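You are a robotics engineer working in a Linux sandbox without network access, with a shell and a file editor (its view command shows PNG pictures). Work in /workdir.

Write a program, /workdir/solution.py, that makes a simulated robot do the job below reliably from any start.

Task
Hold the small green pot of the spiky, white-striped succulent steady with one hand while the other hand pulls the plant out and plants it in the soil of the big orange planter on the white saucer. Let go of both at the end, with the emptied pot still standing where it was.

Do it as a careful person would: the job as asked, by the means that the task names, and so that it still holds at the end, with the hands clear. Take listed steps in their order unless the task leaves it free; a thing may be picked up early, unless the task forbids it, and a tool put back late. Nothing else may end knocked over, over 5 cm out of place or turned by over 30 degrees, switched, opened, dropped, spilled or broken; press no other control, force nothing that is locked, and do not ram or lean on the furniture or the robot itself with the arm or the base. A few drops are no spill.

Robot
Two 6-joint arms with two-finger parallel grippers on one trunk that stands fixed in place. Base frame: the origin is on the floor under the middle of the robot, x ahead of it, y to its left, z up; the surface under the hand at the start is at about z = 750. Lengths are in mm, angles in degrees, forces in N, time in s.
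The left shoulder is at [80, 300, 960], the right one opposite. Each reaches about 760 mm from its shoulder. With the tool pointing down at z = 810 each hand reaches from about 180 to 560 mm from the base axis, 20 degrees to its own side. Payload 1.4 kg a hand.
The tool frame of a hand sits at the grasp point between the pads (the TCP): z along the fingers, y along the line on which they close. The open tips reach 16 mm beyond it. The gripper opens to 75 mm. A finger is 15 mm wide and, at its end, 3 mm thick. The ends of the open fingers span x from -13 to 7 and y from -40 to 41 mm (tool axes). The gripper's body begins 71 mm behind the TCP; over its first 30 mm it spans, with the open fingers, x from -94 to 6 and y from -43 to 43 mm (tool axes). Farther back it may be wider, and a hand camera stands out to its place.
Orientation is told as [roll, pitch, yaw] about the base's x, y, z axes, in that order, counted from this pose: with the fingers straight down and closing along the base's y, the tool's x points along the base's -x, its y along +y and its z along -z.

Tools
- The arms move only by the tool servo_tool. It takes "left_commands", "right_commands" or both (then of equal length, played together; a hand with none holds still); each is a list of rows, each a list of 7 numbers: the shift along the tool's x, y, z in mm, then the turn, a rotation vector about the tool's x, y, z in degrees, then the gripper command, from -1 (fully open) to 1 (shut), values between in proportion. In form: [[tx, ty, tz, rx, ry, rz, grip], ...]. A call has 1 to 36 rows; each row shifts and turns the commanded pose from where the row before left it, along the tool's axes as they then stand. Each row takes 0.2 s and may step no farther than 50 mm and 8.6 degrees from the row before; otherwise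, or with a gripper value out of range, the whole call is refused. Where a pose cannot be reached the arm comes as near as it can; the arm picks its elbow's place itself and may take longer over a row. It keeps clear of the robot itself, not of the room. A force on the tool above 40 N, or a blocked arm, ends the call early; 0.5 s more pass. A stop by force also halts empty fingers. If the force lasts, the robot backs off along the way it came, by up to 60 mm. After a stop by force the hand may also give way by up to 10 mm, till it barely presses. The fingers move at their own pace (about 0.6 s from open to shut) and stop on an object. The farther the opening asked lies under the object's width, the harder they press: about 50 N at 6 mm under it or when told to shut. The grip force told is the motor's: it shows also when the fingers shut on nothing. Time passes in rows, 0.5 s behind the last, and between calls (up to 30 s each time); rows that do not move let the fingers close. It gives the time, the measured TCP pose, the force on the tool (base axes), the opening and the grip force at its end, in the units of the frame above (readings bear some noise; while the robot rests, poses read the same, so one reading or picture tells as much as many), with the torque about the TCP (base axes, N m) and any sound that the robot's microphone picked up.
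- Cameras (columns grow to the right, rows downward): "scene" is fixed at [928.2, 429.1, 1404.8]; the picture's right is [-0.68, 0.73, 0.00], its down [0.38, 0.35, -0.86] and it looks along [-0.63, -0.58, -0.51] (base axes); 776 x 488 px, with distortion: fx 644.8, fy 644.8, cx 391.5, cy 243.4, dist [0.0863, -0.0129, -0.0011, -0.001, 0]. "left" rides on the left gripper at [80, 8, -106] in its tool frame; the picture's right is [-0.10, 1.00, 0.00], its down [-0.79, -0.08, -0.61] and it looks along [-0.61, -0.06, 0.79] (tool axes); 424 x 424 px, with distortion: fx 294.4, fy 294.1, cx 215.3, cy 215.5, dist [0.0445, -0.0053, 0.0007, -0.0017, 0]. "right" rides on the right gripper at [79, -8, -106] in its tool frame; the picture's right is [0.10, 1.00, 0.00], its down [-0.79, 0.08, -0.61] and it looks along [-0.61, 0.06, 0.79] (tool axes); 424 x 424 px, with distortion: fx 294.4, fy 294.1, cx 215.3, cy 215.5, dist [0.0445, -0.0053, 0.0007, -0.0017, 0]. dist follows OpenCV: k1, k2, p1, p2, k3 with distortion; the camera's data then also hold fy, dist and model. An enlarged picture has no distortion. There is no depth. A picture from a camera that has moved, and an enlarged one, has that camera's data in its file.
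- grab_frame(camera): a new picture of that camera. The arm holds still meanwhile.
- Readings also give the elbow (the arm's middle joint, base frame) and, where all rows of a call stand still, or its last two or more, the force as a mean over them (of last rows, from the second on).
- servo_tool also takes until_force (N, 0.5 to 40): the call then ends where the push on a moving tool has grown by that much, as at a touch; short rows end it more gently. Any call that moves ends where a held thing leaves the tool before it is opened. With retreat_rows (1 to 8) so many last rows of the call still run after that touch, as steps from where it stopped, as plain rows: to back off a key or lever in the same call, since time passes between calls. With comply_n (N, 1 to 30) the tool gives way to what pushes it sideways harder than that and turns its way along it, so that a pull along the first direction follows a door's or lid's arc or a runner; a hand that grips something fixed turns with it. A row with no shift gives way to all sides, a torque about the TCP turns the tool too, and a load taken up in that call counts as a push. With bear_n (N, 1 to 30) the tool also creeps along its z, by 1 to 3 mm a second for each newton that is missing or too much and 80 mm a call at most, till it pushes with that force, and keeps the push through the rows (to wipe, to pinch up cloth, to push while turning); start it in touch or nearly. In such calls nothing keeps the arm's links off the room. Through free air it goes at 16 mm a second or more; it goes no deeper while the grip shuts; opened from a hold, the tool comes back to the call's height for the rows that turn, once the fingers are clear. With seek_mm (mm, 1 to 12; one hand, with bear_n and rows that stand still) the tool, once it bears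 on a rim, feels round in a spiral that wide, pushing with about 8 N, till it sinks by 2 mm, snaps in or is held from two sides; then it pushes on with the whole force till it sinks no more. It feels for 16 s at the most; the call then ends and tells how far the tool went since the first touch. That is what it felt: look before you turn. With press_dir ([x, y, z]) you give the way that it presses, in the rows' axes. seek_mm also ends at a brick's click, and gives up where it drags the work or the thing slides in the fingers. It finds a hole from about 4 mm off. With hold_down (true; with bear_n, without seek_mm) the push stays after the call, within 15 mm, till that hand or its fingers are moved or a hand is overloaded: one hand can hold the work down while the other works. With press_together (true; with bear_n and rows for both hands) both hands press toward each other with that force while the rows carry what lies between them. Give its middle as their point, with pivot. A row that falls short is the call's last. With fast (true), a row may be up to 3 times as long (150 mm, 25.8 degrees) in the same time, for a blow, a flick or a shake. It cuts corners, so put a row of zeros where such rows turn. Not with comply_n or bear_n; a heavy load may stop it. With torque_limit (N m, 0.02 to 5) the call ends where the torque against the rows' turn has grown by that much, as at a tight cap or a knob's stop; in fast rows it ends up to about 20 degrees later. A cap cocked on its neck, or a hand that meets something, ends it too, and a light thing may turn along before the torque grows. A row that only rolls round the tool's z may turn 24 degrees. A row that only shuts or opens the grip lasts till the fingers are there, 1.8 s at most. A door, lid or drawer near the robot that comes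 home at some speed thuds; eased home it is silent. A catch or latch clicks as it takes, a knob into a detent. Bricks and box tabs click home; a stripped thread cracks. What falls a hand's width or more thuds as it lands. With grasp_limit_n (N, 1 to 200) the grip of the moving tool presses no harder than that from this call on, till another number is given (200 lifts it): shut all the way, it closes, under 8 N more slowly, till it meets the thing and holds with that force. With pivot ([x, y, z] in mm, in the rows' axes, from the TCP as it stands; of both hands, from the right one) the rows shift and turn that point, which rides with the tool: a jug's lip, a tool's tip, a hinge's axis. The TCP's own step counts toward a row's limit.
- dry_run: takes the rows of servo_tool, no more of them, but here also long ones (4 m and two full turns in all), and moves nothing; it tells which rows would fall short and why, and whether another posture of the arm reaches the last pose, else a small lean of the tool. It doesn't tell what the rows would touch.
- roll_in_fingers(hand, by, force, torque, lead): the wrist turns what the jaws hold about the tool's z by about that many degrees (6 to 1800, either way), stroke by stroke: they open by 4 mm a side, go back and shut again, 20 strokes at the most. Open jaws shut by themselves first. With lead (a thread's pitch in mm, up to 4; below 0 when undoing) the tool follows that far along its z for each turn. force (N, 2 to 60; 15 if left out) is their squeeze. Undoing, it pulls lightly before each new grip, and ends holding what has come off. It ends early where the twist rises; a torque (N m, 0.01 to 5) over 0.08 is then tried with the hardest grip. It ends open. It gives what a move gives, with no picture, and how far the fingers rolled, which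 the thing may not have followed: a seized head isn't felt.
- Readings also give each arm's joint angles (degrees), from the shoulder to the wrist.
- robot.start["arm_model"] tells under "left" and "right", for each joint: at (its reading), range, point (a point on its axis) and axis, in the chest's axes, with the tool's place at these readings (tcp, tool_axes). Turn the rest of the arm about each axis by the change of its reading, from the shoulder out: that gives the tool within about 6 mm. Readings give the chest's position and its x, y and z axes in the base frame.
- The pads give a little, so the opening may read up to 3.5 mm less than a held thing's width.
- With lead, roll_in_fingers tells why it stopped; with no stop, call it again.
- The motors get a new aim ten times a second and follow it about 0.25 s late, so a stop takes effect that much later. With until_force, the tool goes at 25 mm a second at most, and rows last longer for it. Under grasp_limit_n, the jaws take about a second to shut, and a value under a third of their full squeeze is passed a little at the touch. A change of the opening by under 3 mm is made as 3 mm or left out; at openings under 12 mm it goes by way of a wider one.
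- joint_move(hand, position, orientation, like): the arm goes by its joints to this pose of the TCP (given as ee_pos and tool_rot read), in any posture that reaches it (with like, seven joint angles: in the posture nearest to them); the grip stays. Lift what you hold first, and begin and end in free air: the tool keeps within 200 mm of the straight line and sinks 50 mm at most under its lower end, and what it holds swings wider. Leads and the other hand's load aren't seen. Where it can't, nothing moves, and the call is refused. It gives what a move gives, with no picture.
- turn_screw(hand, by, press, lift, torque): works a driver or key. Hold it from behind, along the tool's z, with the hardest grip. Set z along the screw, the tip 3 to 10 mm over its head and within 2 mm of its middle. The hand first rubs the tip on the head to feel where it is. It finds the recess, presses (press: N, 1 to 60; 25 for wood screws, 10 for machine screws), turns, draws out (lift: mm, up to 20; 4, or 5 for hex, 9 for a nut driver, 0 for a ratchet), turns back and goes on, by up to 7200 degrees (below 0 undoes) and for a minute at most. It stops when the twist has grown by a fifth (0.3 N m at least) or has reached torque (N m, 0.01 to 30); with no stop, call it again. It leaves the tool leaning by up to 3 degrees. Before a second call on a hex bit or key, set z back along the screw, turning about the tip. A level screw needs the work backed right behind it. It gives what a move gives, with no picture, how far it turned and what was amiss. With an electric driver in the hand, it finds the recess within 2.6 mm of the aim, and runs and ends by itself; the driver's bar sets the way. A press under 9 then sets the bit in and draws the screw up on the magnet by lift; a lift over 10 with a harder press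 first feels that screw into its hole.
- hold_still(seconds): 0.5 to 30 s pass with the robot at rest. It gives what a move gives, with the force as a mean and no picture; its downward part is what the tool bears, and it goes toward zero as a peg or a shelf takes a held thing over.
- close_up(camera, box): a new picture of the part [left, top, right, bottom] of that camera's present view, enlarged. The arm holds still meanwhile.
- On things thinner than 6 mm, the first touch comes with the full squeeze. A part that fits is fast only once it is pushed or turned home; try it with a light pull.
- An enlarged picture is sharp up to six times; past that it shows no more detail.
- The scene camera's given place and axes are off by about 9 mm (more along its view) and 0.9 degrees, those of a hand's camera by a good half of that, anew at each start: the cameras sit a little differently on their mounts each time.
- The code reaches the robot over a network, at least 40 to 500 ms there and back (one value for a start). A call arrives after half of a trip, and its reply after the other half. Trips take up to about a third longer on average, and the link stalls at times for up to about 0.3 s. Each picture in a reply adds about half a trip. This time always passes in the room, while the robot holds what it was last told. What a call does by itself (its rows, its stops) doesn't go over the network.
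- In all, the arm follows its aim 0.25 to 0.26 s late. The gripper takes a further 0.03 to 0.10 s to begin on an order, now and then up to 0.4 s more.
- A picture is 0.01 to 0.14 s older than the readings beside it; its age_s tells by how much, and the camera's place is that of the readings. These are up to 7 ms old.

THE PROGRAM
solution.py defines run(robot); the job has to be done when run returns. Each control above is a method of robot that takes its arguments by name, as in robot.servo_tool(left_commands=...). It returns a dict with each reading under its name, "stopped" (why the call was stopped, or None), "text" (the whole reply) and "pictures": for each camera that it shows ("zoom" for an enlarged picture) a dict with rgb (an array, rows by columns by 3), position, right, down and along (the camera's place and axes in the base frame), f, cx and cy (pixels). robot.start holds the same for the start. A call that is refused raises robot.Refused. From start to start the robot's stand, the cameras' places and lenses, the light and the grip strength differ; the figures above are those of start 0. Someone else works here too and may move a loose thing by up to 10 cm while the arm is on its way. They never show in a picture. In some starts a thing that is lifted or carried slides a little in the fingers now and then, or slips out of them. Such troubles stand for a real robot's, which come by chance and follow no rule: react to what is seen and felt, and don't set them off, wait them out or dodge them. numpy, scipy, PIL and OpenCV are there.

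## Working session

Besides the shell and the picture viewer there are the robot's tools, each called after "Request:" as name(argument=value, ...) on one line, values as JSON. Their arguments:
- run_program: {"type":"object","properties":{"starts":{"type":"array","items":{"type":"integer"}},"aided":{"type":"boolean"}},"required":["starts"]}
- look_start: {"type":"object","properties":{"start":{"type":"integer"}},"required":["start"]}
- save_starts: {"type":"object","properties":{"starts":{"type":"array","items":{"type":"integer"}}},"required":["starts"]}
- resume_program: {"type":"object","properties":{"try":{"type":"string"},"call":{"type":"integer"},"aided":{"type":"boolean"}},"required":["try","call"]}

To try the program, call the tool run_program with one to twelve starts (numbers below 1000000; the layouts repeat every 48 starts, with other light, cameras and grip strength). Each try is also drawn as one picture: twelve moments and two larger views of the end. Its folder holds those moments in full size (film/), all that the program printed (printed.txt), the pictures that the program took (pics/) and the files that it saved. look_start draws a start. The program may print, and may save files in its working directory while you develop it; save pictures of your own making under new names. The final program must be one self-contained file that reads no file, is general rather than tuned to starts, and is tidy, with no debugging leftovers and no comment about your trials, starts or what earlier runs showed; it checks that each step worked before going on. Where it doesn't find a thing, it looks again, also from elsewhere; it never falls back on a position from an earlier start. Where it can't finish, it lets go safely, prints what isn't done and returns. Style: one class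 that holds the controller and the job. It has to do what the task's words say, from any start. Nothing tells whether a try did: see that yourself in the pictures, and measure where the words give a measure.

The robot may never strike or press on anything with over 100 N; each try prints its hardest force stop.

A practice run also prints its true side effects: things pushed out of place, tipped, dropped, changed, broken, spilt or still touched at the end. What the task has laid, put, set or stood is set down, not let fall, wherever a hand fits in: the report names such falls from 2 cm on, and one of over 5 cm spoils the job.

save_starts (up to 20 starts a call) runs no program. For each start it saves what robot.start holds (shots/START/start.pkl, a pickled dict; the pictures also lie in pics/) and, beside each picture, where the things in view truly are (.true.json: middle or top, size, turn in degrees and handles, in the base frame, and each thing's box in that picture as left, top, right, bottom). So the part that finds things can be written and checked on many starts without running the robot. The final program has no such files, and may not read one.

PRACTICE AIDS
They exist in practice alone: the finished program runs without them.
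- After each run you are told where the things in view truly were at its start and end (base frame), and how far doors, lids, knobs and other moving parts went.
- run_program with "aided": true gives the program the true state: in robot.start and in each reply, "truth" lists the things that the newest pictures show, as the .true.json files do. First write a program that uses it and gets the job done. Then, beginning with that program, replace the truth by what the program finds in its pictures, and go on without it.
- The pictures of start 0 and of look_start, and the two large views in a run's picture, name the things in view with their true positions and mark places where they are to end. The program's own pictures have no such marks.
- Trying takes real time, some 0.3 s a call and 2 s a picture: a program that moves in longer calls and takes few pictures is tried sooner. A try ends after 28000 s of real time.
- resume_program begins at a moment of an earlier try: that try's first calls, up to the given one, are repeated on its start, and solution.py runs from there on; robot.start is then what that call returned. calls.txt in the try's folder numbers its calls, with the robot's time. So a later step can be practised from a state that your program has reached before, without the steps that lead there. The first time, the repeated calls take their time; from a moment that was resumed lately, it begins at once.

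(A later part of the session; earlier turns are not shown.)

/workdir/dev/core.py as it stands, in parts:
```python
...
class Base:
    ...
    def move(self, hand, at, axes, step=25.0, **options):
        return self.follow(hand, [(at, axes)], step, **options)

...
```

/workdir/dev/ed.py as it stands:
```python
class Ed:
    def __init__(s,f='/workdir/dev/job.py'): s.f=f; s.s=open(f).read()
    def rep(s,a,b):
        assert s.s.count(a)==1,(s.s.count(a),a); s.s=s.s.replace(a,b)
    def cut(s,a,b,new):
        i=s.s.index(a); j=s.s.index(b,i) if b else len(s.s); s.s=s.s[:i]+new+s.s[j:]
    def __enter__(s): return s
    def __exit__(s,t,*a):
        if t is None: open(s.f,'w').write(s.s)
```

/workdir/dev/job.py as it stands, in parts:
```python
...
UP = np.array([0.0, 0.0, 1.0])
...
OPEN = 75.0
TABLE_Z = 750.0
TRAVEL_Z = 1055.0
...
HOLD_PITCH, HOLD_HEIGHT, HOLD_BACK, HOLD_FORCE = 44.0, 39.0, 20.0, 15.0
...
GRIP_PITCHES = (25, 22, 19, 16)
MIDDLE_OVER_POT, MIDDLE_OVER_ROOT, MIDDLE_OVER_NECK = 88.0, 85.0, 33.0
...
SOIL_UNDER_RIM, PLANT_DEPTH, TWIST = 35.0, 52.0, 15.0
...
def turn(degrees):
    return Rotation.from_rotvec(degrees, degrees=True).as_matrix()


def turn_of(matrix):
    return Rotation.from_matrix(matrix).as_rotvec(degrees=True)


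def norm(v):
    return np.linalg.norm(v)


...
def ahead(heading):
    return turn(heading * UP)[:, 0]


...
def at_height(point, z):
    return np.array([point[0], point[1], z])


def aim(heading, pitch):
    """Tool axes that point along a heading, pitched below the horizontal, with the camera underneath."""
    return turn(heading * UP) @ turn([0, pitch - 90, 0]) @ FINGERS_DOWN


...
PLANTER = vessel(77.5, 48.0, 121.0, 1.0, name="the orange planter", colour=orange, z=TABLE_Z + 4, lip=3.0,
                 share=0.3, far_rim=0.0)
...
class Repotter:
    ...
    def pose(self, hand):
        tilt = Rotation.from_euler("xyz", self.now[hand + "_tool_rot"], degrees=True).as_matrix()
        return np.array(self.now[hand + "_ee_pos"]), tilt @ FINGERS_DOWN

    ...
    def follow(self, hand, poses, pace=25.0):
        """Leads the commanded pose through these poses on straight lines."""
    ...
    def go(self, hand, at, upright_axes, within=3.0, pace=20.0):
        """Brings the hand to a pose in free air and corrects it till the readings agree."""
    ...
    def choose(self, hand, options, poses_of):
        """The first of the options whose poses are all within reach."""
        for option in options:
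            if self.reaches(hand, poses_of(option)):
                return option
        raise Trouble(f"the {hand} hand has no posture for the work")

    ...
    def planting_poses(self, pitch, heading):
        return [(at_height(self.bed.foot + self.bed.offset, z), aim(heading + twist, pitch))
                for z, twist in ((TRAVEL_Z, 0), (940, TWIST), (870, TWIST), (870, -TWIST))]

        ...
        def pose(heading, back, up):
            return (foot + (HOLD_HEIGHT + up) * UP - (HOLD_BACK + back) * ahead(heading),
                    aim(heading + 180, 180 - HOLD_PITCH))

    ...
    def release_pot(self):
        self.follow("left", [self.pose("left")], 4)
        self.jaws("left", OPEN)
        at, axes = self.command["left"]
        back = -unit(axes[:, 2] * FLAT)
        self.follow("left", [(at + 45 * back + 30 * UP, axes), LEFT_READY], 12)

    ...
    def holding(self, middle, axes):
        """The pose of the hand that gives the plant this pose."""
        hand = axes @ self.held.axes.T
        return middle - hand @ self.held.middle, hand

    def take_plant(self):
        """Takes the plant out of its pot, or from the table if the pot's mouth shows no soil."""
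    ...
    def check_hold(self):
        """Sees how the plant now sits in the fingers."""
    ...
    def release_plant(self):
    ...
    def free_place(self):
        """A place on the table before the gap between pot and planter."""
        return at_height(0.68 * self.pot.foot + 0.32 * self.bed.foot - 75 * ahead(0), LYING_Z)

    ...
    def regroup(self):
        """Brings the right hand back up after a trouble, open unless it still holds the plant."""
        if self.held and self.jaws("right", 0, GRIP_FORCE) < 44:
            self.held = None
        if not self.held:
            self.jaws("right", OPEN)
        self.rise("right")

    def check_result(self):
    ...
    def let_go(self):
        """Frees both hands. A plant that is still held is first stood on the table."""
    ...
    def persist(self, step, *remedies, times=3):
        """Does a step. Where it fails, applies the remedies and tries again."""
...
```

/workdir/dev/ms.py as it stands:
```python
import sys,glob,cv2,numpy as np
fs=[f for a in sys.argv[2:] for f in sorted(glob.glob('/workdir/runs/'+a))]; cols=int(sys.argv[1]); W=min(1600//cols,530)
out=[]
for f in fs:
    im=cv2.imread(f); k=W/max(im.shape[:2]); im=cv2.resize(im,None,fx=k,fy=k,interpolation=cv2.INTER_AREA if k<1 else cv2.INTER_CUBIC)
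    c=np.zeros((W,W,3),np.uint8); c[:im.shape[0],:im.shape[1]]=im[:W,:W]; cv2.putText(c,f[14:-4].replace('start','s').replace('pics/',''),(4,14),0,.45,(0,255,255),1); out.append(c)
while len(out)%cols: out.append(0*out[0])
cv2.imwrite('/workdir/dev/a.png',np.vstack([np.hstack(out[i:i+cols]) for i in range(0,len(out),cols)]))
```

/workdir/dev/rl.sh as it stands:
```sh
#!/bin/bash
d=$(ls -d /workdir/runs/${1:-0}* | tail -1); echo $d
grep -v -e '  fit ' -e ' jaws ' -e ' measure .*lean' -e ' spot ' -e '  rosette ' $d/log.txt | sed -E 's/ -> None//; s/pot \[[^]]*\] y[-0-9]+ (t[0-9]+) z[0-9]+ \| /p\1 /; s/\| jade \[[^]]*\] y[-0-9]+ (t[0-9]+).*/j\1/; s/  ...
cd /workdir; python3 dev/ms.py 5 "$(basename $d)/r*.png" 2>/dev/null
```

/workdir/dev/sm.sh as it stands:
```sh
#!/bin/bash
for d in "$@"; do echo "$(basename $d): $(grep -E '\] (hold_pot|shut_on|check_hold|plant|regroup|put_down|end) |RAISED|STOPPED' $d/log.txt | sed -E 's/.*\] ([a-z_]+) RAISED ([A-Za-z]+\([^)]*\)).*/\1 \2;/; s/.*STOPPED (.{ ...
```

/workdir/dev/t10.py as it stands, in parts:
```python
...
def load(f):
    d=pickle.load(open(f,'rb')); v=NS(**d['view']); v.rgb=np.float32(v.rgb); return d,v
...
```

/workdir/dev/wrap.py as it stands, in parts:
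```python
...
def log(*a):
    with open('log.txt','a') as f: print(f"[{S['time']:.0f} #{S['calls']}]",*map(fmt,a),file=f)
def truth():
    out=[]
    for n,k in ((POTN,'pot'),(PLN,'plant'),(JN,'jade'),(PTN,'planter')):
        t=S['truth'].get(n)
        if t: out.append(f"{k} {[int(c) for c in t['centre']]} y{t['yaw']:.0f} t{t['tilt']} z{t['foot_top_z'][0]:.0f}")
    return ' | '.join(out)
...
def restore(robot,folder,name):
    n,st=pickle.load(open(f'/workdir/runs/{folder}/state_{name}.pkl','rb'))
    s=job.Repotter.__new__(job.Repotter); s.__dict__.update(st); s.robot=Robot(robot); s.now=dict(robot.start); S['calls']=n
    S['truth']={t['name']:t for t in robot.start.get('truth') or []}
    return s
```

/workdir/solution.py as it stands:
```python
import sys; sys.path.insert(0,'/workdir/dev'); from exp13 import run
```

```bash
cd /workdir; cat > dev/t_pitch.py <<'E'
import sys,pickle,numpy as np; sys.path.insert(0,'/workdir/dev')
import job; from job import *
np.set_printoptions(precision=1,suppress=True,linewidth=200)
def elbow(arm,at,axes):
    def miss(a):
        p,r=arm.tcp,arm.tool
        for point,m in zip(arm.points[::-1],turn(arm.pivots*(a-arm.rest)[:,None])[::-1]): p,r=point+m@(p-point),m@r
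        return np.r_[p-at,turn_of(r@axes.T)]
    low,high=arm.limits[:,0]+4,arm.limits[:,1]-4
    b=least_squares(miss,arm.rest,bounds=(low,high),max_nfev=60); return b.x[2] if norm(b.fun)<.5 else -norm(b.fun)
for d in ('039_start35','039_start30','039_start32','031_start19'):
    n,st=pickle.load(open(f'/workdir/runs/{d}/state_shut_on.pkl','rb')); s=Repotter.__new__(Repotter); s.__dict__.update(st)
    arm=s.arm['right']; at=s.command['right'][0]
    print(d,at,s.held.pitch,turn_of(s.lean['right']),'bed',s.bed.foot,s.bed.heading,turn_of(s.bed.lean))
    for p in (16,19,22,25,28,31):
        print('  ',p,np.array([elbow(arm,at+z*UP,s.lean['right']@aim(40,p)) for z in (0,90)]),np.array([elbow(arm,a,s.bed.lean@x) for a,x in s.planting_poses(p,s.bed.heading)]))
print(arm.limits.T)
E
python3 dev/t_pitch.py
```

```text
039_start35 [632.8 107.9 812.4] 16 [-0.4  5.3  0. ] bed [ 628.4 -150.2  735.4] 59.76296288071215 [1.6 6.5 0. ]
   16 [60.  57.6] [51.5 42.1 52.2 92.3]
   19 [56.2 52.3] [42.5 31.3 46.  89.5]
   22 [51.5 45.6] [29.1 13.8 39.1 86.3]
   25 [45.5 36.5] [-1.3 -1.9 30.2 82.8]
   28 [37.4 13.8] [-3.6 -3.4 13.8 79. ]
   31 [22.9 -2.9] [-5.9 -4.9 -1.5 74.8]
039_start30 [621.5 159.7 830.4] 19 [-0.5  0.8  0. ] bed [624.5 -97.9 748.1] 54.708523448965906 [-0.7  1.   0. ]
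   16 [51.1 47.5] [67.5 68.1 73.7 98.4]
   19 [46.8 40.8] [62.  63.8 70.6 96.1]
   22 [41.  30.9] [55.8 59.  67.1 93.5]
   25 [32.7 -1.1] [48.3 53.8 63.3 90.6]
   28 [13.8 -3.9] [38.8 47.8 59.2 87.3]
   31 [-3.2 -6.8] [21.7 40.7 54.7 83.7]
039_start32 [613.8 118.9 850.4] 25 [-0.6 -5.7  0. ] bed [ 616.3 -144.3  765.6] 65.62733573123528 [-3.3 -5.9  0. ]
   16 [73.  70.5] [ 62.4  48.3  57.9 100.1]
   19 [70.8 67.1] [57.1 44.3 55.6 98.4]
   22 [68.1 63. ] [51.2 40.2 53.3 96.4]
   25 [64.8 58.3] [44.4 35.5 51.  94.2]
   28 [60.8 52.5] [35.9 29.8 48.5 91.7]
   31 [56.  45.3] [20.7 20.6 46.  88.9]
031_start19 [610.1 163.  849.2] 22 [ 1.7 -3.7  0. ] bed [614.6 -95.9 765.6] 65.20660748218356 [-0.4 -3.6  0. ]
   16 [60.7 57.7] [64.5 56.8 63.9 98.2]
   19 [57.9 53.3] [59.1 52.1 60.7 96.4]
   22 [54.3 47.9] [53.  47.1 57.4 94.3]
   25 [49.8 40.7] [45.8 41.6 54.  91.9]
   28 [44.1 29.8] [36.5 35.1 50.5 89.1]
   31 [36.1 -1.4] [17.8 25.8 46.7 86.1]
[[-148.  -88.    2.  -88.    2. -118.]
 [ 173.  118.  175.   88.  178.  118.]]
```

```bash
cd /workdir; cp dev/job.py dev/job_v4.py; python3 - <<'E'
import sys; sys.path.insert(0,'dev')
from ed import Ed
with Ed() as e:
    e.rep("""# The other hand takes the rosette by its middle, where it is widest.
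GRIP_HEADING, GRIP_PAST, GRIP_FORCE = 40.0, 5.0, 15.0""","""# The other hand reaches a little past and under the rosette's middle, which puts that amid the fingers' faces.
GRIP_HEADING, GRIP_PAST, GRIP_UNDER, GRIP_FORCE = 40.0, 5.0, 5.0, 35.0""")
    e.rep("""            return foot + (MIDDLE_OVER_POT + up) * UP + (GRIP_PAST - back) * facing[:, 0], aim(GRIP_HEADING, pitch)
""","""            at = foot + (MIDDLE_OVER_POT - GRIP_UNDER + up) * UP + (GRIP_PAST - back) * facing[:, 0]
            return at, aim(GRIP_HEADING, pitch)
""")
    e.rep("pose(100, 55, 40)","pose(100, 60, 40)")
    e.rep("pose(back, -3, pitch)","pose(back, 0, pitch)")
    e.rep("""        return [(at_height(self.bed.foot + self.bed.offset, z), aim(heading + twist, pitch))
                for z, twist in ((TRAVEL_Z, 0), (940, TWIST), (870, TWIST), (870, -TWIST))]""","""        return [(self.bed.foot + self.bed.offset + (PLANTER.height + up) * UP, aim(heading + twist, pitch))
                for up, twist in ((105, 0), (45, TWIST), (45, -TWIST), (-10, TWIST), (-10, -TWIST))]""")
    e.rep("self.held.pitch if self.held else GRIP_PITCHES[2]","self.held.pitch if self.held else GRIP_PITCHES[0]")
    e.rep("""        pitch = self.choose("right", GRIP_PITCHES,
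                            lambda pitch: [pose(0, 90, pitch), *self.planting_poses(pitch, self.bed.heading)])""","""        pitch = self.choose("right", GRIP_PITCHES, lambda pitch: [pose(0, 0, pitch), pose(0, 70, pitch)])""")
E
echo "import sys; sys.path.insert(0,'/workdir/dev'); from wrap import run" > solution.py
```

```text
(no output)
```

Request:
run_program(starts=[35,28,30,19], aided=true)

```text
start 35: the program ran to its end; ended at 157 s after 93 calls; force stops 0; side effects: none; picture: runs/042_start35/film.png
truly, at the start (base frame, mm): zebra haworthia nursery pot middle [610.0, 100.0, 779.0], turned -90.0 degrees; zebra haworthia middle [610.0, 98.0, 806.0], turned -90.0 degrees; jade crassula middle [572.0, -101.0, 841.0], turned -90.0 degrees; terracotta-coloured planter middle [615.0, -149.0, 815.0], turned -90.0 degrees; white saucer middle [610.0, -150.0, 761.0], turned -90.0 degrees; metal scoop middle [795.0, 300.0, 771.0], turned 82.0 degrees
truly, at the end (base frame, mm): zebra haworthia nursery pot middle [612.0, 96.0, 779.0], turned -89.0 degrees; zebra haworthia middle [645.0, -163.0, 851.0], turned -75.0 degrees; jade crassula middle [574.0, -103.0, 841.0], turned -88.0 degrees; terracotta-coloured planter middle [619.0, -149.0, 815.0], turned -87.0 degrees; white saucer middle [610.0, -150.0, 761.0], turned -90.0 degrees; metal scoop middle [795.0, 300.0, 771.0], turned 82.0 degrees; green echeveria middle [905.0, -181.0, 801.0], turned -89.0 degrees; green echeveria nursery pot middle [909.0, -179.0, 779.0], turned -89.0 degrees
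truly, parts that move: plant mister trigger turns from 0 (shut) to 20 (open) degrees: -0 at the start, -0 to -0 on the way, -0 at the end
The succulent stands in the planter and its empty pot where it was.

start 28: the program ran to its end; ended at 143 s after 91 calls; force stops 0; side effects: none; picture: runs/042_start28/film.png
truly, at the start (base frame, mm): zebra haworthia nursery pot middle [510.0, 100.0, 779.0], turned -90.0 degrees; zebra haworthia middle [510.0, 98.0, 806.0], turned -90.0 degrees; terracotta-coloured planter middle [515.0, -149.0, 815.0], turned -90.0 degrees; jade crassula middle [472.0, -101.0, 841.0], turned -90.0 degrees; white saucer middle [510.0, -150.0, 761.0], turned -90.0 degrees; metal scoop middle [695.0, 300.0, 771.0], turned 82.0 degrees; dusty empty nursery pot middle [734.0, -408.0, 773.0], turned -82.0 degrees; spoon middle [772.0, 300.0, 759.0], turned -84.0 degrees; green echeveria middle [805.0, -181.0, 801.0], turned -89.0 degrees; watering jug middle [735.0, 585.0, 822.0], turned 110.0 degrees; green echeveria nursery pot middle [809.0, -179.0, 779.0], turned -89.0 degrees; potting mix tub middle [775.0, 85.0, 785.0], turned -90.0 degrees
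truly, at the end (base frame, mm): zebra haworthia nursery pot middle [513.0, 97.0, 779.0], turned -90.0 degrees; zebra haworthia middle [530.0, -164.0, 852.0], turned -68.0 degrees; jade crassula middle [471.0, -100.0, 841.0], turned -92.0 degrees; terracotta-coloured planter middle [514.0, -148.0, 815.0], turned -90.0 degrees; white saucer middle [510.0, -150.0, 761.0], turned -90.0 degrees; metal scoop middle [695.0, 300.0, 771.0], turned 82.0 degrees; spoon middle [772.0, 300.0, 759.0], turned -84.0 degrees; green echeveria middle [805.0, -181.0, 801.0], turned -89.0 degrees; green echeveria nursery pot middle [809.0, -179.0, 779.0], turned -89.0 degrees; watering jug middle [735.0, 585.0, 822.0], turned 110.0 degrees; potting mix tub middle [775.0, 85.0, 785.0], turned -90.0 degrees; plant mister trigger middle [865.0, 361.0, 930.0], turned to -0.0 degrees (shut 0.0, open 20.0)
truly, parts that move: plant mister trigger turns from 0 (shut) to 20 (open) degrees: -0 at the start, -0 to -0 on the way, -0 at the end
The succulent stands in the planter and its empty pot where it was.

start 30: the program ran to its end; ended at 181 s after 99 calls; force stops 0; side effects: none; picture: runs/042_start30/film.png
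truly, at the start (base frame, mm): zebra haworthia nursery pot middle [610.0, 150.0, 779.0], turned -90.0 degrees; zebra haworthia middle [610.0, 148.0, 806.0], turned -90.0 degrees; terracotta-coloured planter middle [615.0, -99.0, 815.0], turned -90.0 degrees; jade crassula middle [572.0, -51.0, 841.0], turned -90.0 degrees; white saucer middle [610.0, -100.0, 761.0], turned -90.0 degrees; metal scoop middle [795.0, 350.0, 771.0], turned 82.0 degrees
truly, at the end (base frame, mm): zebra haworthia nursery pot middle [610.0, 147.0, 779.0], turned -87.0 degrees; zebra haworthia middle [634.0, -118.0, 852.0], turned -73.0 degrees; jade crassula middle [572.0, -51.0, 841.0], turned -90.0 degrees; terracotta-coloured planter middle [615.0, -99.0, 815.0], turned -90.0 degrees; white saucer middle [610.0, -100.0, 761.0], turned -90.0 degrees; metal scoop middle [795.0, 350.0, 771.0], turned 82.0 degrees; dusty empty nursery pot middle [834.0, -358.0, 773.0], turned -82.0 degrees; green echeveria middle [905.0, -131.0, 801.0], turned -89.0 degrees; green echeveria nursery pot middle [909.0, -129.0, 779.0], turned -89.0 degrees
truly, parts that move: plant mister trigger turns from 0 (shut) to 20 (open) degrees: -0 at the start, -0 to -0 on the way, -0 at the end
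The succulent stands in the planter and its empty pot where it was.

start 19: the program ran to its end; ended at 162 s after 106 calls; force stops 0; side effects: none; picture: runs/042_start19/film.png
truly, at the start (base frame, mm): zebra haworthia nursery pot middle [610.0, 150.0, 779.0], turned -90.0 degrees; zebra haworthia middle [610.0, 148.0, 806.0], turned -90.0 degrees; terracotta-coloured planter middle [615.0, -99.0, 815.0], turned -90.0 degrees; jade crassula middle [572.0, -51.0, 841.0], turned -90.0 degrees; white saucer middle [610.0, -100.0, 761.0], turned -90.0 degrees; metal scoop middle [795.0, 350.0, 771.0], turned 82.0 degrees
truly, at the end (base frame, mm): zebra haworthia nursery pot middle [612.0, 148.0, 779.0], turned -87.0 degrees; zebra haworthia middle [634.0, -111.0, 853.0], turned -65.0 degrees; jade crassula middle [572.0, -50.0, 841.0], turned -92.0 degrees; terracotta-coloured planter middle [614.0, -99.0, 815.0], turned -90.0 degrees; white saucer middle [610.0, -100.0, 761.0], turned -90.0 degrees; dusty empty nursery pot middle [834.0, -358.0, 773.0], turned -82.0 degrees; metal scoop middle [795.0, 350.0, 771.0], turned 82.0 degrees; green echeveria middle [905.0, -131.0, 801.0], turned -89.0 degrees; green echeveria nursery pot middle [909.0, -129.0, 779.0], turned -89.0 degrees; empty nursery pot middle [866.0, -445.0, 779.0], turned -63.0 degrees
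truly, parts that move: plant mister trigger turns from 0 (shut) to 20 (open) degrees: -0 at the start, -0 to -0 on the way, -0 at the end
The succulent stands in the planter and its empty pot where it was.
```

```bash
cd /workdir; bash dev/sm.sh runs/042*; python3 dev/ps.py '042*'; grep -h survey_planter runs/042*/log.txt | cut -c1-80
```

```text
042_start19: hold_pot 74.90 t1 z753; shut_on 57.30 25 t1 z753; check_hold 57.30 25 t2 z940; plant 56.60 25 t4 z790; end t5 z796; 
042_start28: hold_pot 75.10 t0 z753; shut_on 56.50 25 t1 z753; check_hold 56.50 25 t2 z952; plant 55.70 25 t2 z788; end t5 z796; 
042_start30: hold_pot 75.00 t6 z751 pt6; shut_on 56.10 25 t6 z752 pt5; check_hold 55.90 25 t6 z959 pt4; plant 55.90 25 t2 z788 pt3; end t4 z796; 
042_start35: hold_pot 75.00 t1 z753; shut_on 55.80 25 t1 z753; check_hold 55.60 25 t1 z975; measure Trouble("the right hand doesn't see the orange planter"); plant 55.40 25 t3 z788; end t4 z795; 
042_s19 t 2 2 3 3 4 4 4 4 | end t5 z796 zmin 790 f/s/u +1 -1 +0 w 56.9>56.2 dz 93 off [ 13 -12] [ 20 -12] P [-1  0]
042_s28 t 2 2 2 2 2 2 2 2 | end t5 z796 zmin 788 f/s/u -1 -2 -1 w 56.5>55.7 dz 89 off [ 11 -16] [ 16 -16] P [-1  1]
042_s30 t 2 2 2 2 2 2 2 2 2 | end t4 z796 zmin 788 f/s/u -2 -2 +0 w 55.9>55.8 dz 74 off [ 12 -23] [ 19 -19] P [0 0]
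042_s35 t 2 2 3 2 3 3 3 3 | end t4 z795 zmin 788 f/s/u +0 -1 -0 w 55.6>55.4 dz 66 off [ 14 -21] [ 26 -14] P [4 0]
[23 #22] survey_planter -> None [614.8 -94.4 765.8] [11.3 -8.3 -0. ] 65.33 pot [
[22 #21] survey_planter -> None [ 516.2 -147.3  753.2] [10.3 -9.5 -0. ] 63.52 po
[29 #22] survey_planter -> None [624.5 -97.7 748. ] [  8.1 -11.4  -0. ] 54.73 po
[26 #23] survey_planter -> None [ 627.8 -150.8  735.4] [ 9.9 -9.9 -0. ] 54.72 po
```

```bash
cd /workdir; for r in 042_start30 039_start30; do grep -E '\] l ' runs/$r/moves.txt | tail -n 12 | sed -E 's/\| plant.*//; s/  +/ /g' | cut -c1-200; grep 'measure left' runs/$r/log.txt | cut -c1-100; done; grep -h 'hold_pot' runs/0[34]*/log.txt | sed -E 's/.*pot (\[[^]]*\]) y(\S+) (t[0-9]+) (z[0-9]+) \| plant.*/\1 \2 \3/' | tr '\n' ';'
```

```text
[50 #35] l 1 p [604.1 169.7 795. ] c-p [-1.3 -2.2 -4.3] rot [-0.3 0.7 0. ] F [-7.7 -0.5 1.7] q [-2.3 82.3 0. 31.7 61.8 43. 86.7] w 75.0 | pot [610, 150, 779] y-90 t0 z750 
[51 #36] l 1 p [606.2 169.8 795.7] c-p [-3.5 -2.7 -7.1] rot [-0.4 1.3 -0. ] F [-10.6 -0.7 3.3] q [-2.3 83.3 0. 29.6 62.7 42.9 86.8] w 75.0 | pot [610, 150, 779] y-90 t0 z750 
[52 #37] l 1 p [603.9 169.1 785.7] c-p [-1.9 -2.6 0.3] rot [-0.4 0.9 -0.1] F [12.2 2. -1.1] q [-2.2 84.4 0. 29.6 62.3 42.9 86.8] w 75.0 | pot [610, 150, 779] y-90 t0 z750 
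[54 #38] l 1 p [601.5 168.9 787. ] c-p [ 0.5 -2.4 3.9] rot [-0.5 0.3 -0.1] F [-4.8 -0.7 0.2] q [-2.2 83.6 0. 31. 62.3 42.9 86.9] w 75.0 | pot [610, 150, 779] y-90 t0 z750 
[55 #39] l 1 p [600.4 169. 787.1] c-p [ 1.7 -1.9 7.7] rot [-0.5 -0.4 -0.1] F [12.3 1.5 -2.8] q [-2.2 83.3 0. 31.6 62.3 42.9 86.8] w 75.0 | pot [610, 150, 779] y-90 t0 z750 
[56 #40] l 1 p [600.5 169. 788.8] c-p [ 2.3 -1.2 9.8] rot [-0.6 -0.9 -0.1] F [14.1 2.6 -4. ] q [-2.2 83. 0. 31.8 62.3 42.9 86.8] w 75.0 | pot [610, 150, 779] y-90 t0 z750 
[57 #41] l 1 p [601. 170. 792.] c-p [ 2.4 -1.6 9.2] rot [-0.5 -1.1 -0.1] F [ 8.5 1.6 -2.4] q [-2.3 82.3 0. 32.5 62. 42.8 86.8] w 75.0 | pot [610, 150, 779] y-90 t0 z750 
[60 #42] l 1 p [601.8 169.4 799.1] c-p [ 1.6 -1. 2.1] rot [-0.1 -0.4 -0. ] F [-1.3 0.7 -0.2] q [-2.3 81.4 0. 33.2 61.7 42.3 86.6] w 46.1 | pot [606, 150, 782] y-87 t6 z750 
[61 #43] l 4 p [605. 169.1 797.5] c-p [-1.6 -0.7 -8.3] rot [ 0.2 0.4 -0. ] F [-8.5 -1.6 3. ] q [-2.3 82.4 0. 31.7 61.5 42. 86.6] w 46.1 | pot [609, 150, 781] y-87 t6 z749 
[168 #92] l 2 p [606.4 167.3 797.9] c-p [-1. 0.3 -2. ] rot [ 0. 0.2 -0. ] F [-1.8 0.2 0.6] q [-2.2 82.9 0. 31. 61.2 41.4 86.9] w 46.1 | pot [610, 147, 782] y-87 t3 z751 
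[169 #93] l 1 p [604. 167.4 791.5] c-p [1.4 0.2 4.4] rot [ 0. -0.5 0. ] F [ 5.2 1.7 -1.5] q [-2.3 83.2 0. 31.8 60.8 41.4 86.9] w 75.0 | pot [610, 147, 779] y-87 t0 z750 
[175 #94] l 24 p [432.4 299.1 926.5] c-p [-2.4 0.9 3.5] rot [ 0.4 -0.1 -0.3] F [4.9 0.5 0.7] q [-10.5 28.6 0. 83.3 71.7 80.2 69.4] w 75.0 | pot [610, 147, 779] y-87 t0 z750 
[36 #26] measure left pot -> ([600.2 151.  753.1] -3.14) lean R[ 0.  -5.3  0. ] 
[41 #30] measure left pot -> ([601.1 149.2 752.4] -4.07) lean R[-0.7 -5.8  0. ] 
[45 #33] measure left pot -> ([603.3 149.4 753.2] -3.87) lean R[-1.  -6.1  0. ] 
[57 #35] l 1 p [602.7 169.2 788.9] c-p [-1.6 -2.2 -4.9] rot [-0. 0.8 0.1] F [-10.7 -0.9 3.2] q [-2.2 84.4 0. 28.9 63.6 43. 86.8] w 75.0 | pot [610, 150, 779] y-90 t0 z750 
[58 #36] l 1 p [602.6 168.7 788.6] c-p [-1.5 -1.8 -2.6] rot [-0. 0.4 0.1] F [3.2 1.1 0.7] q [-2.2 84.5 0. 28.7 63.8 43. 86.8] w 75.0 | pot [610, 150, 779] y-90 t0 z750 
[59 #37] l 1 p [602.2 168.5 786.3] c-p [-1.1 -1.3 2. ] rot [-0. 0.2 0.2] F [11.4 1.8 -0.2] q [-2.1 84.3 0. 29.8 62.8 43. 86.8] w 75.0 | pot [610, 150, 779] y-90 t0 z750 
[60 #38] l 1 p [601.3 168.6 786.8] c-p [-0. -0.8 5.4] rot [-0. -0.2 0.2] F [ 8.5 1.2 -1.9] q [-2.2 83.8 0. 30.6 62.6 43. 86.8] w 75.0 | pot [610, 150, 779] y-90 t0 z750 
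[61 #39] l 1 p [598.8 168.5 787.9] c-p [ 2.6 -0.1 7.9] rot [-0. -0.8 0.1] F [11.7 2.3 -4. ] q [-2.1 82.2 0. 33.7 61.3 43. 86.9] w 75.0 | pot [610, 150, 779] y-90 t0 z750 
[62 #40] l 1 p [600.4 169.3 794.5] c-p [ 2.9 -0.2 4.1] rot [ 0. -0.9 0.1] F [-8.3 -1.3 -0.8] q [-2.2 81.5 0. 33.4 61.8 43. 86.9] w 75.0 | pot [610, 150, 779] y-90 t0 z750 
[64 #41] l 1 p [604.2 170.6 798.3] c-p [-0.2 -1.4 -1.9] rot [-0. 0.1 -0. ] F [ 3.3 -0.1 -0.9] q [-2.3 81.5 0. 32.7 61.4 43. 86.9] w 75.0 | pot [610, 150, 779] y-90 t0 z750 
[66 #42] l 1 p [603.2 169.2 795.7] c-p [0.8 0. 0.7] rot [-0.1 -0.3 0. ] F [-6.3 -1. -0.6] q [-2.2 81.6 0. 33.1 61.2 43. 87. ] w 46.1 | pot [607, 150, 780] y-87 t1 z750 
[68 #43] l 4 p [606.3 170.5 794.5] c-p [ -2.3 -1.3 -10.1] rot [ 0. 0.5 -0.1] F [-10. -2.6 4.2] q [-2.4 82.4 0. 31.8 60.9 42.9 86.9] w 46.1 | pot [610, 150, 779] y-87 t1 z750 
[174 #93] l 3 p [606.7 168.5 794.4] c-p [-0.2 -0.4 -0.5] rot [0.4 0. 0. ] F [-8.2 -0.4 1.3] q [-2.3 83.1 0. 31.4 60.4 41.2 87.1] w 46.1 | pot [610, 147, 779] y-87 t0 z750 
[176 #94] l 1 p [606.7 168. 793.9] c-p [-0.2 0.1 0. ] rot [0.4 0. 0.1] F [ 4.5 -0.6 -0.8] q [-2.3 83.2 0. 31.3 60.5 41.2 87.1] w 75.0 | pot [610, 146, 779] y-87 t0 z750 
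[182 #95] l 24 p [431.4 298.1 926.2] c-p [-1.4 1.9 3.8] rot [ 0.3 -0.7 -0.2] F [-1.9 -0.4 -2.6] q [-10.3 28.9 0. 83. 72.3 80.5 69.6] w 75.0 | pot [610, 146, 779] y-87 t0 z750 
[40 #26] measure left pot -> ([600.2 151.  753. ] -3.14) lean R[ 0.1 -5.3  0. ] 
[45 #29] measure left pot -> ([600.8 149.4 752.6] -4.21) lean R[-0.6 -5.9  0. ] 
[49 #32] measure left pot -> ([603.3 149.  752.6] -4.20) lean R[-0.8 -5.9  0. ] 
[560, 100, 779] -89 t0;[513, 48, 779] -92 t0;[610, 150, 781] -85 t6;[510, 149, 779] -89 t0;[611, 99, 779] -88 t1;[510, 99, 779] -89 t1;[560, 100, 779] -89 t0;[513, 47, 779] -92 t0;[611, 149, 779] -89 t0;[512, 150, 779] -89 t1;[614, 99, 779] -91 t0;[510, 99, 779] -89 t0;[509, 99, 779] -88 t1;[608, 149, 779] -88 t0;[510, 149, 779] -89 t1;[511, 98, 779] -90 t0;[561, 99, 780] -89 t1;[610, 150, 779] -87 t1;[508, 149, 779] -87 t1;[612, 99, 779] -89 t1;[510, 99, 779] -89 t1;[561, 99, 779] -90 t1;[612, 100, 779] -89 t1;[512, 98, 779] -92 t0;[610, 149, 779] -88 t1;[511, 98, 779] -90 t0;[609, 150, 781] -87 t6;[612, 99, 779] -90 t1;
```

```bash
cd /workdir; python3 - <<'E'
import sys; sys.path.insert(0,'dev')
from ed import Ed
with Ed() as e:
    e.rep("""        self.jaws("left", 0, HOLD_FORCE)
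""","""        self.relax("left")
        self.jaws("left", 0, HOLD_FORCE)
""")
    e.rep("""        self.follow("left", [self.pose("left")], 4)
""","""        self.relax("left")
""")
    e.rep("""        self.follow("right", [self.pose("right")], 5)
""","""        self.relax("right")
""")
    e.rep("""    def jaws(self""","""    def relax(self, hand):
        \"\"\"Commands the pose that the hand has, so that the arm won't spring when the fingers move.\"\"\"
        self.follow(hand, [self.pose(hand)], 5)

    def jaws(self""")
E
cat > dev/exp14.py <<'E'
import wrap as W,job,numpy as np
from job import *
def run(robot):
    P=eval(open('/workdir/dev/params.txt').read())
    s=W.restore(robot,P['folder'],'check_hold'); print(P)
    try:
        h=P['topple']; place=at_height(s.free_place()+P.get('shift',(0,0,0)),TABLE_Z+MIDDLE_OVER_ROOT+P.get('up',8))
        at,hand=s.holding(place,turn(P.get('tip',28)*ahead(h+90))@turn(P.get('face',20)*UP))
        s.follow('right',[(at_height(at,1000),hand)],12); s.go('right',at,hand,4,10)
        s.held=None; s.jaws('right',OPEN); s.follow('right',[(at+120*UP,hand)],15); s.regroup()
        if P.get('full'): s.persist(s.transplant,s.regroup,times=4); s.release_plant(); s.release_pot(); s.check_result()
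        else: s.take_plant(); s.check_hold()
    except Trouble as t: print('TROUBLE',t); s.let_go()
    W.log('end',W.truth())
E
echo "import sys; sys.path.insert(0,'/workdir/dev'); from exp14 import run" > solution.py
echo "dict(folder='042_start28',topple=10,shift=(0,0,0),full=True)" > dev/params.txt; grep -h check_hold runs/042*/log.txt | cut -c1-30
```

```text
[84 #72] check_hold -> None 57
[73 #61] check_hold -> None 56
[98 #68] check_hold -> None 55
[82 #63] check_hold -> None 55
```

Request:
resume_program(try="042_start28", call=61, aided=true)

```text
start 28: the program ran to its end; ended at 187 s after 73 calls; force stops 0; side effects: none; picture: runs/043_start28/film.png
truly, at the start (base frame, mm): zebra haworthia nursery pot middle [510.0, 100.0, 779.0], turned -90.0 degrees; zebra haworthia middle [510.0, 98.0, 806.0], turned -90.0 degrees; terracotta-coloured planter middle [515.0, -149.0, 815.0], turned -90.0 degrees; jade crassula middle [472.0, -101.0, 841.0], turned -90.0 degrees; white saucer middle [510.0, -150.0, 761.0], turned -90.0 degrees; metal scoop middle [695.0, 300.0, 771.0], turned 82.0 degrees; dusty empty nursery pot middle [734.0, -408.0, 773.0], turned -82.0 degrees; spoon middle [772.0, 300.0, 759.0], turned -84.0 degrees; green echeveria middle [805.0, -181.0, 801.0], turned -89.0 degrees; watering jug middle [735.0, 585.0, 822.0], turned 110.0 degrees; green echeveria nursery pot middle [809.0, -179.0, 779.0], turned -89.0 degrees; potting mix tub middle [775.0, 85.0, 785.0], turned -90.0 degrees
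truly, at the end (base frame, mm): zebra haworthia nursery pot middle [513.0, 96.0, 779.0], turned -90.0 degrees; zebra haworthia middle [380.0, 4.0, 803.0], turned -107.0 degrees; jade crassula middle [472.0, -101.0, 841.0], turned -90.0 degrees; terracotta-coloured planter middle [515.0, -149.0, 815.0], turned -90.0 degrees; metal scoop middle [695.0, 300.0, 771.0], turned 82.0 degrees; white saucer middle [510.0, -150.0, 761.0], turned -90.0 degrees; spoon middle [772.0, 300.0, 759.0], turned -84.0 degrees; watering jug middle [735.0, 585.0, 822.0], turned 110.0 degrees; potting mix tub middle [775.0, 85.0, 785.0], turned -90.0 degrees; plant mister trigger middle [865.0, 361.0, 930.0], turned to -0.0 degrees (shut 0.0, open 20.0)
truly, parts that move: plant mister trigger turns from 0 (shut) to 20 (open) degrees: -0 at the start, -0 to -0 on the way, -0 at the end
{'folder': '042_start28', 'topple': 10, 'shift': (0, 0, 0), 'full': True}
Trying again: the right hand lost sight of the fallen plant.
Trying again: the right hand lost sight of the fallen plant.
Trying again: the right hand lost sight of the fallen plant.
TROUBLE the right hand lost sight of the fallen plant
```

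```bash
cd /workdir; bash dev/rl.sh
```

```text
/workdir/runs/043_start28
[86 #68] regroup 74.50 plant [380 4 803] y-107 t0 z750
[96 #76] see_fallen -> (0.46 [379.3 28.6 779. ] -165) plant [380 4 803] y-107 t0 z750
[99 #78] see_fallen -> (0.45 [381.3 25.6 779. ] -165) plant [380 4 803] y-107 t0 z750
[99 #78] find_fallen -> ([381.3 25.6 779. ] -165) plant [380 4 803] y-107 t0 z750
[99 #78] plan_turning -> ((15 0 R[142.8 0. 109.6]) ([434.3 18.6 779. ] 120)) 
[106 #82] see_fallen -> (-0.15 [401.2 9.2 779. ] -171) plant [380 4 803] y-107 t0 z750
[106 #82] pick_up RAISED Trouble('the right hand lost sight of the fallen plant') plant [380 4 803] y-107 t0 z750
[110 #84] regroup 74.50 plant [380 4 803] y-107 t0 z750
[120 #92] see_fallen -> (0.45 [393.3 37.6 779. ] 69) plant [380 4 803] y-107 t0 z750
[123 #94] see_fallen -> (0.41 [384.3 28.6 779. ] -165) plant [380 4 803] y-107 t0 z750
[123 #94] find_fallen -> ([384.3 28.6 779. ] -165) plant [380 4 803] y-107 t0 z750
[123 #94] plan_turning -> ((15 0 R[142.8 0. 109.6]) ([434.3 18.6 779. ] 120)) 
[129 #98] see_fallen -> (-0.14 [401.5 10.5 779. ] -174) plant [380 4 803] y-107 t0 z750
[129 #98] pick_up RAISED Trouble('the right hand lost sight of the fallen plant') plant [380 4 803] y-107 t0 z750
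[133 #100] regroup 74.50 plant [380 4 803] y-107 t0 z750
[143 #108] see_fallen -> (0.45 [378.3 30.6 779. ] -165) plant [380 4 803] y-107 t0 z750
[146 #110] see_fallen -> (0.46 [380.3 26.6 779. ] -165) plant [380 4 803] y-107 t0 z750
[146 #110] find_fallen -> ([380.3 26.6 779. ] -165) plant [380 4 803] y-107 t0 z750
[146 #110] plan_turning -> ((15 0 R[142.8 0. 109.6]) ([434.3 18.6 779. ] 120)) 
[152 #113] see_fallen -> (-0.13 [401.4 9.5 779. ] -171) plant [380 4 803] y-107 t0 z750
[152 #113] pick_up RAISED Trouble('the right hand lost sight of the fallen plant') plant [380 4 803] y-107 t0 z750
[156 #115] regroup 74.50 plant [380 4 803] y-107 t0 z750
[166 #123] see_fallen -> (0.46 [379.3 29.6 779. ] -165) plant [380 4 803] y-107 t0 z750
[169 #125] see_fallen -> (0.45 [381.3 26.6 779. ] -165) plant [380 4 803] y-107 t0 z750
[169 #125] find_fallen -> ([381.3 26.6 779. ] -165) plant [380 4 803] y-107 t0 z750
[169 #125] plan_turning -> ((15 0 R[142.8 0. 109.6]) ([434.3 18.6 779. ] 120)) 
[175 #129] see_fallen -> (-0.14 [401.4 9.3 779. ] -171) plant [380 4 803] y-107 t0 z750
[175 #129] pick_up RAISED Trouble('the right hand lost sight of the fallen plant') plant [380 4 803] y-107 t0 z750
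[179 #131] regroup 74.50 plant [380 4 803] y-107 t0 z750
[187 #134] release_pot 74.50 plant [380 4 803] y-107 t0 z750
[187 #134] end plant [380 4 803] y-107 t0 z750
```

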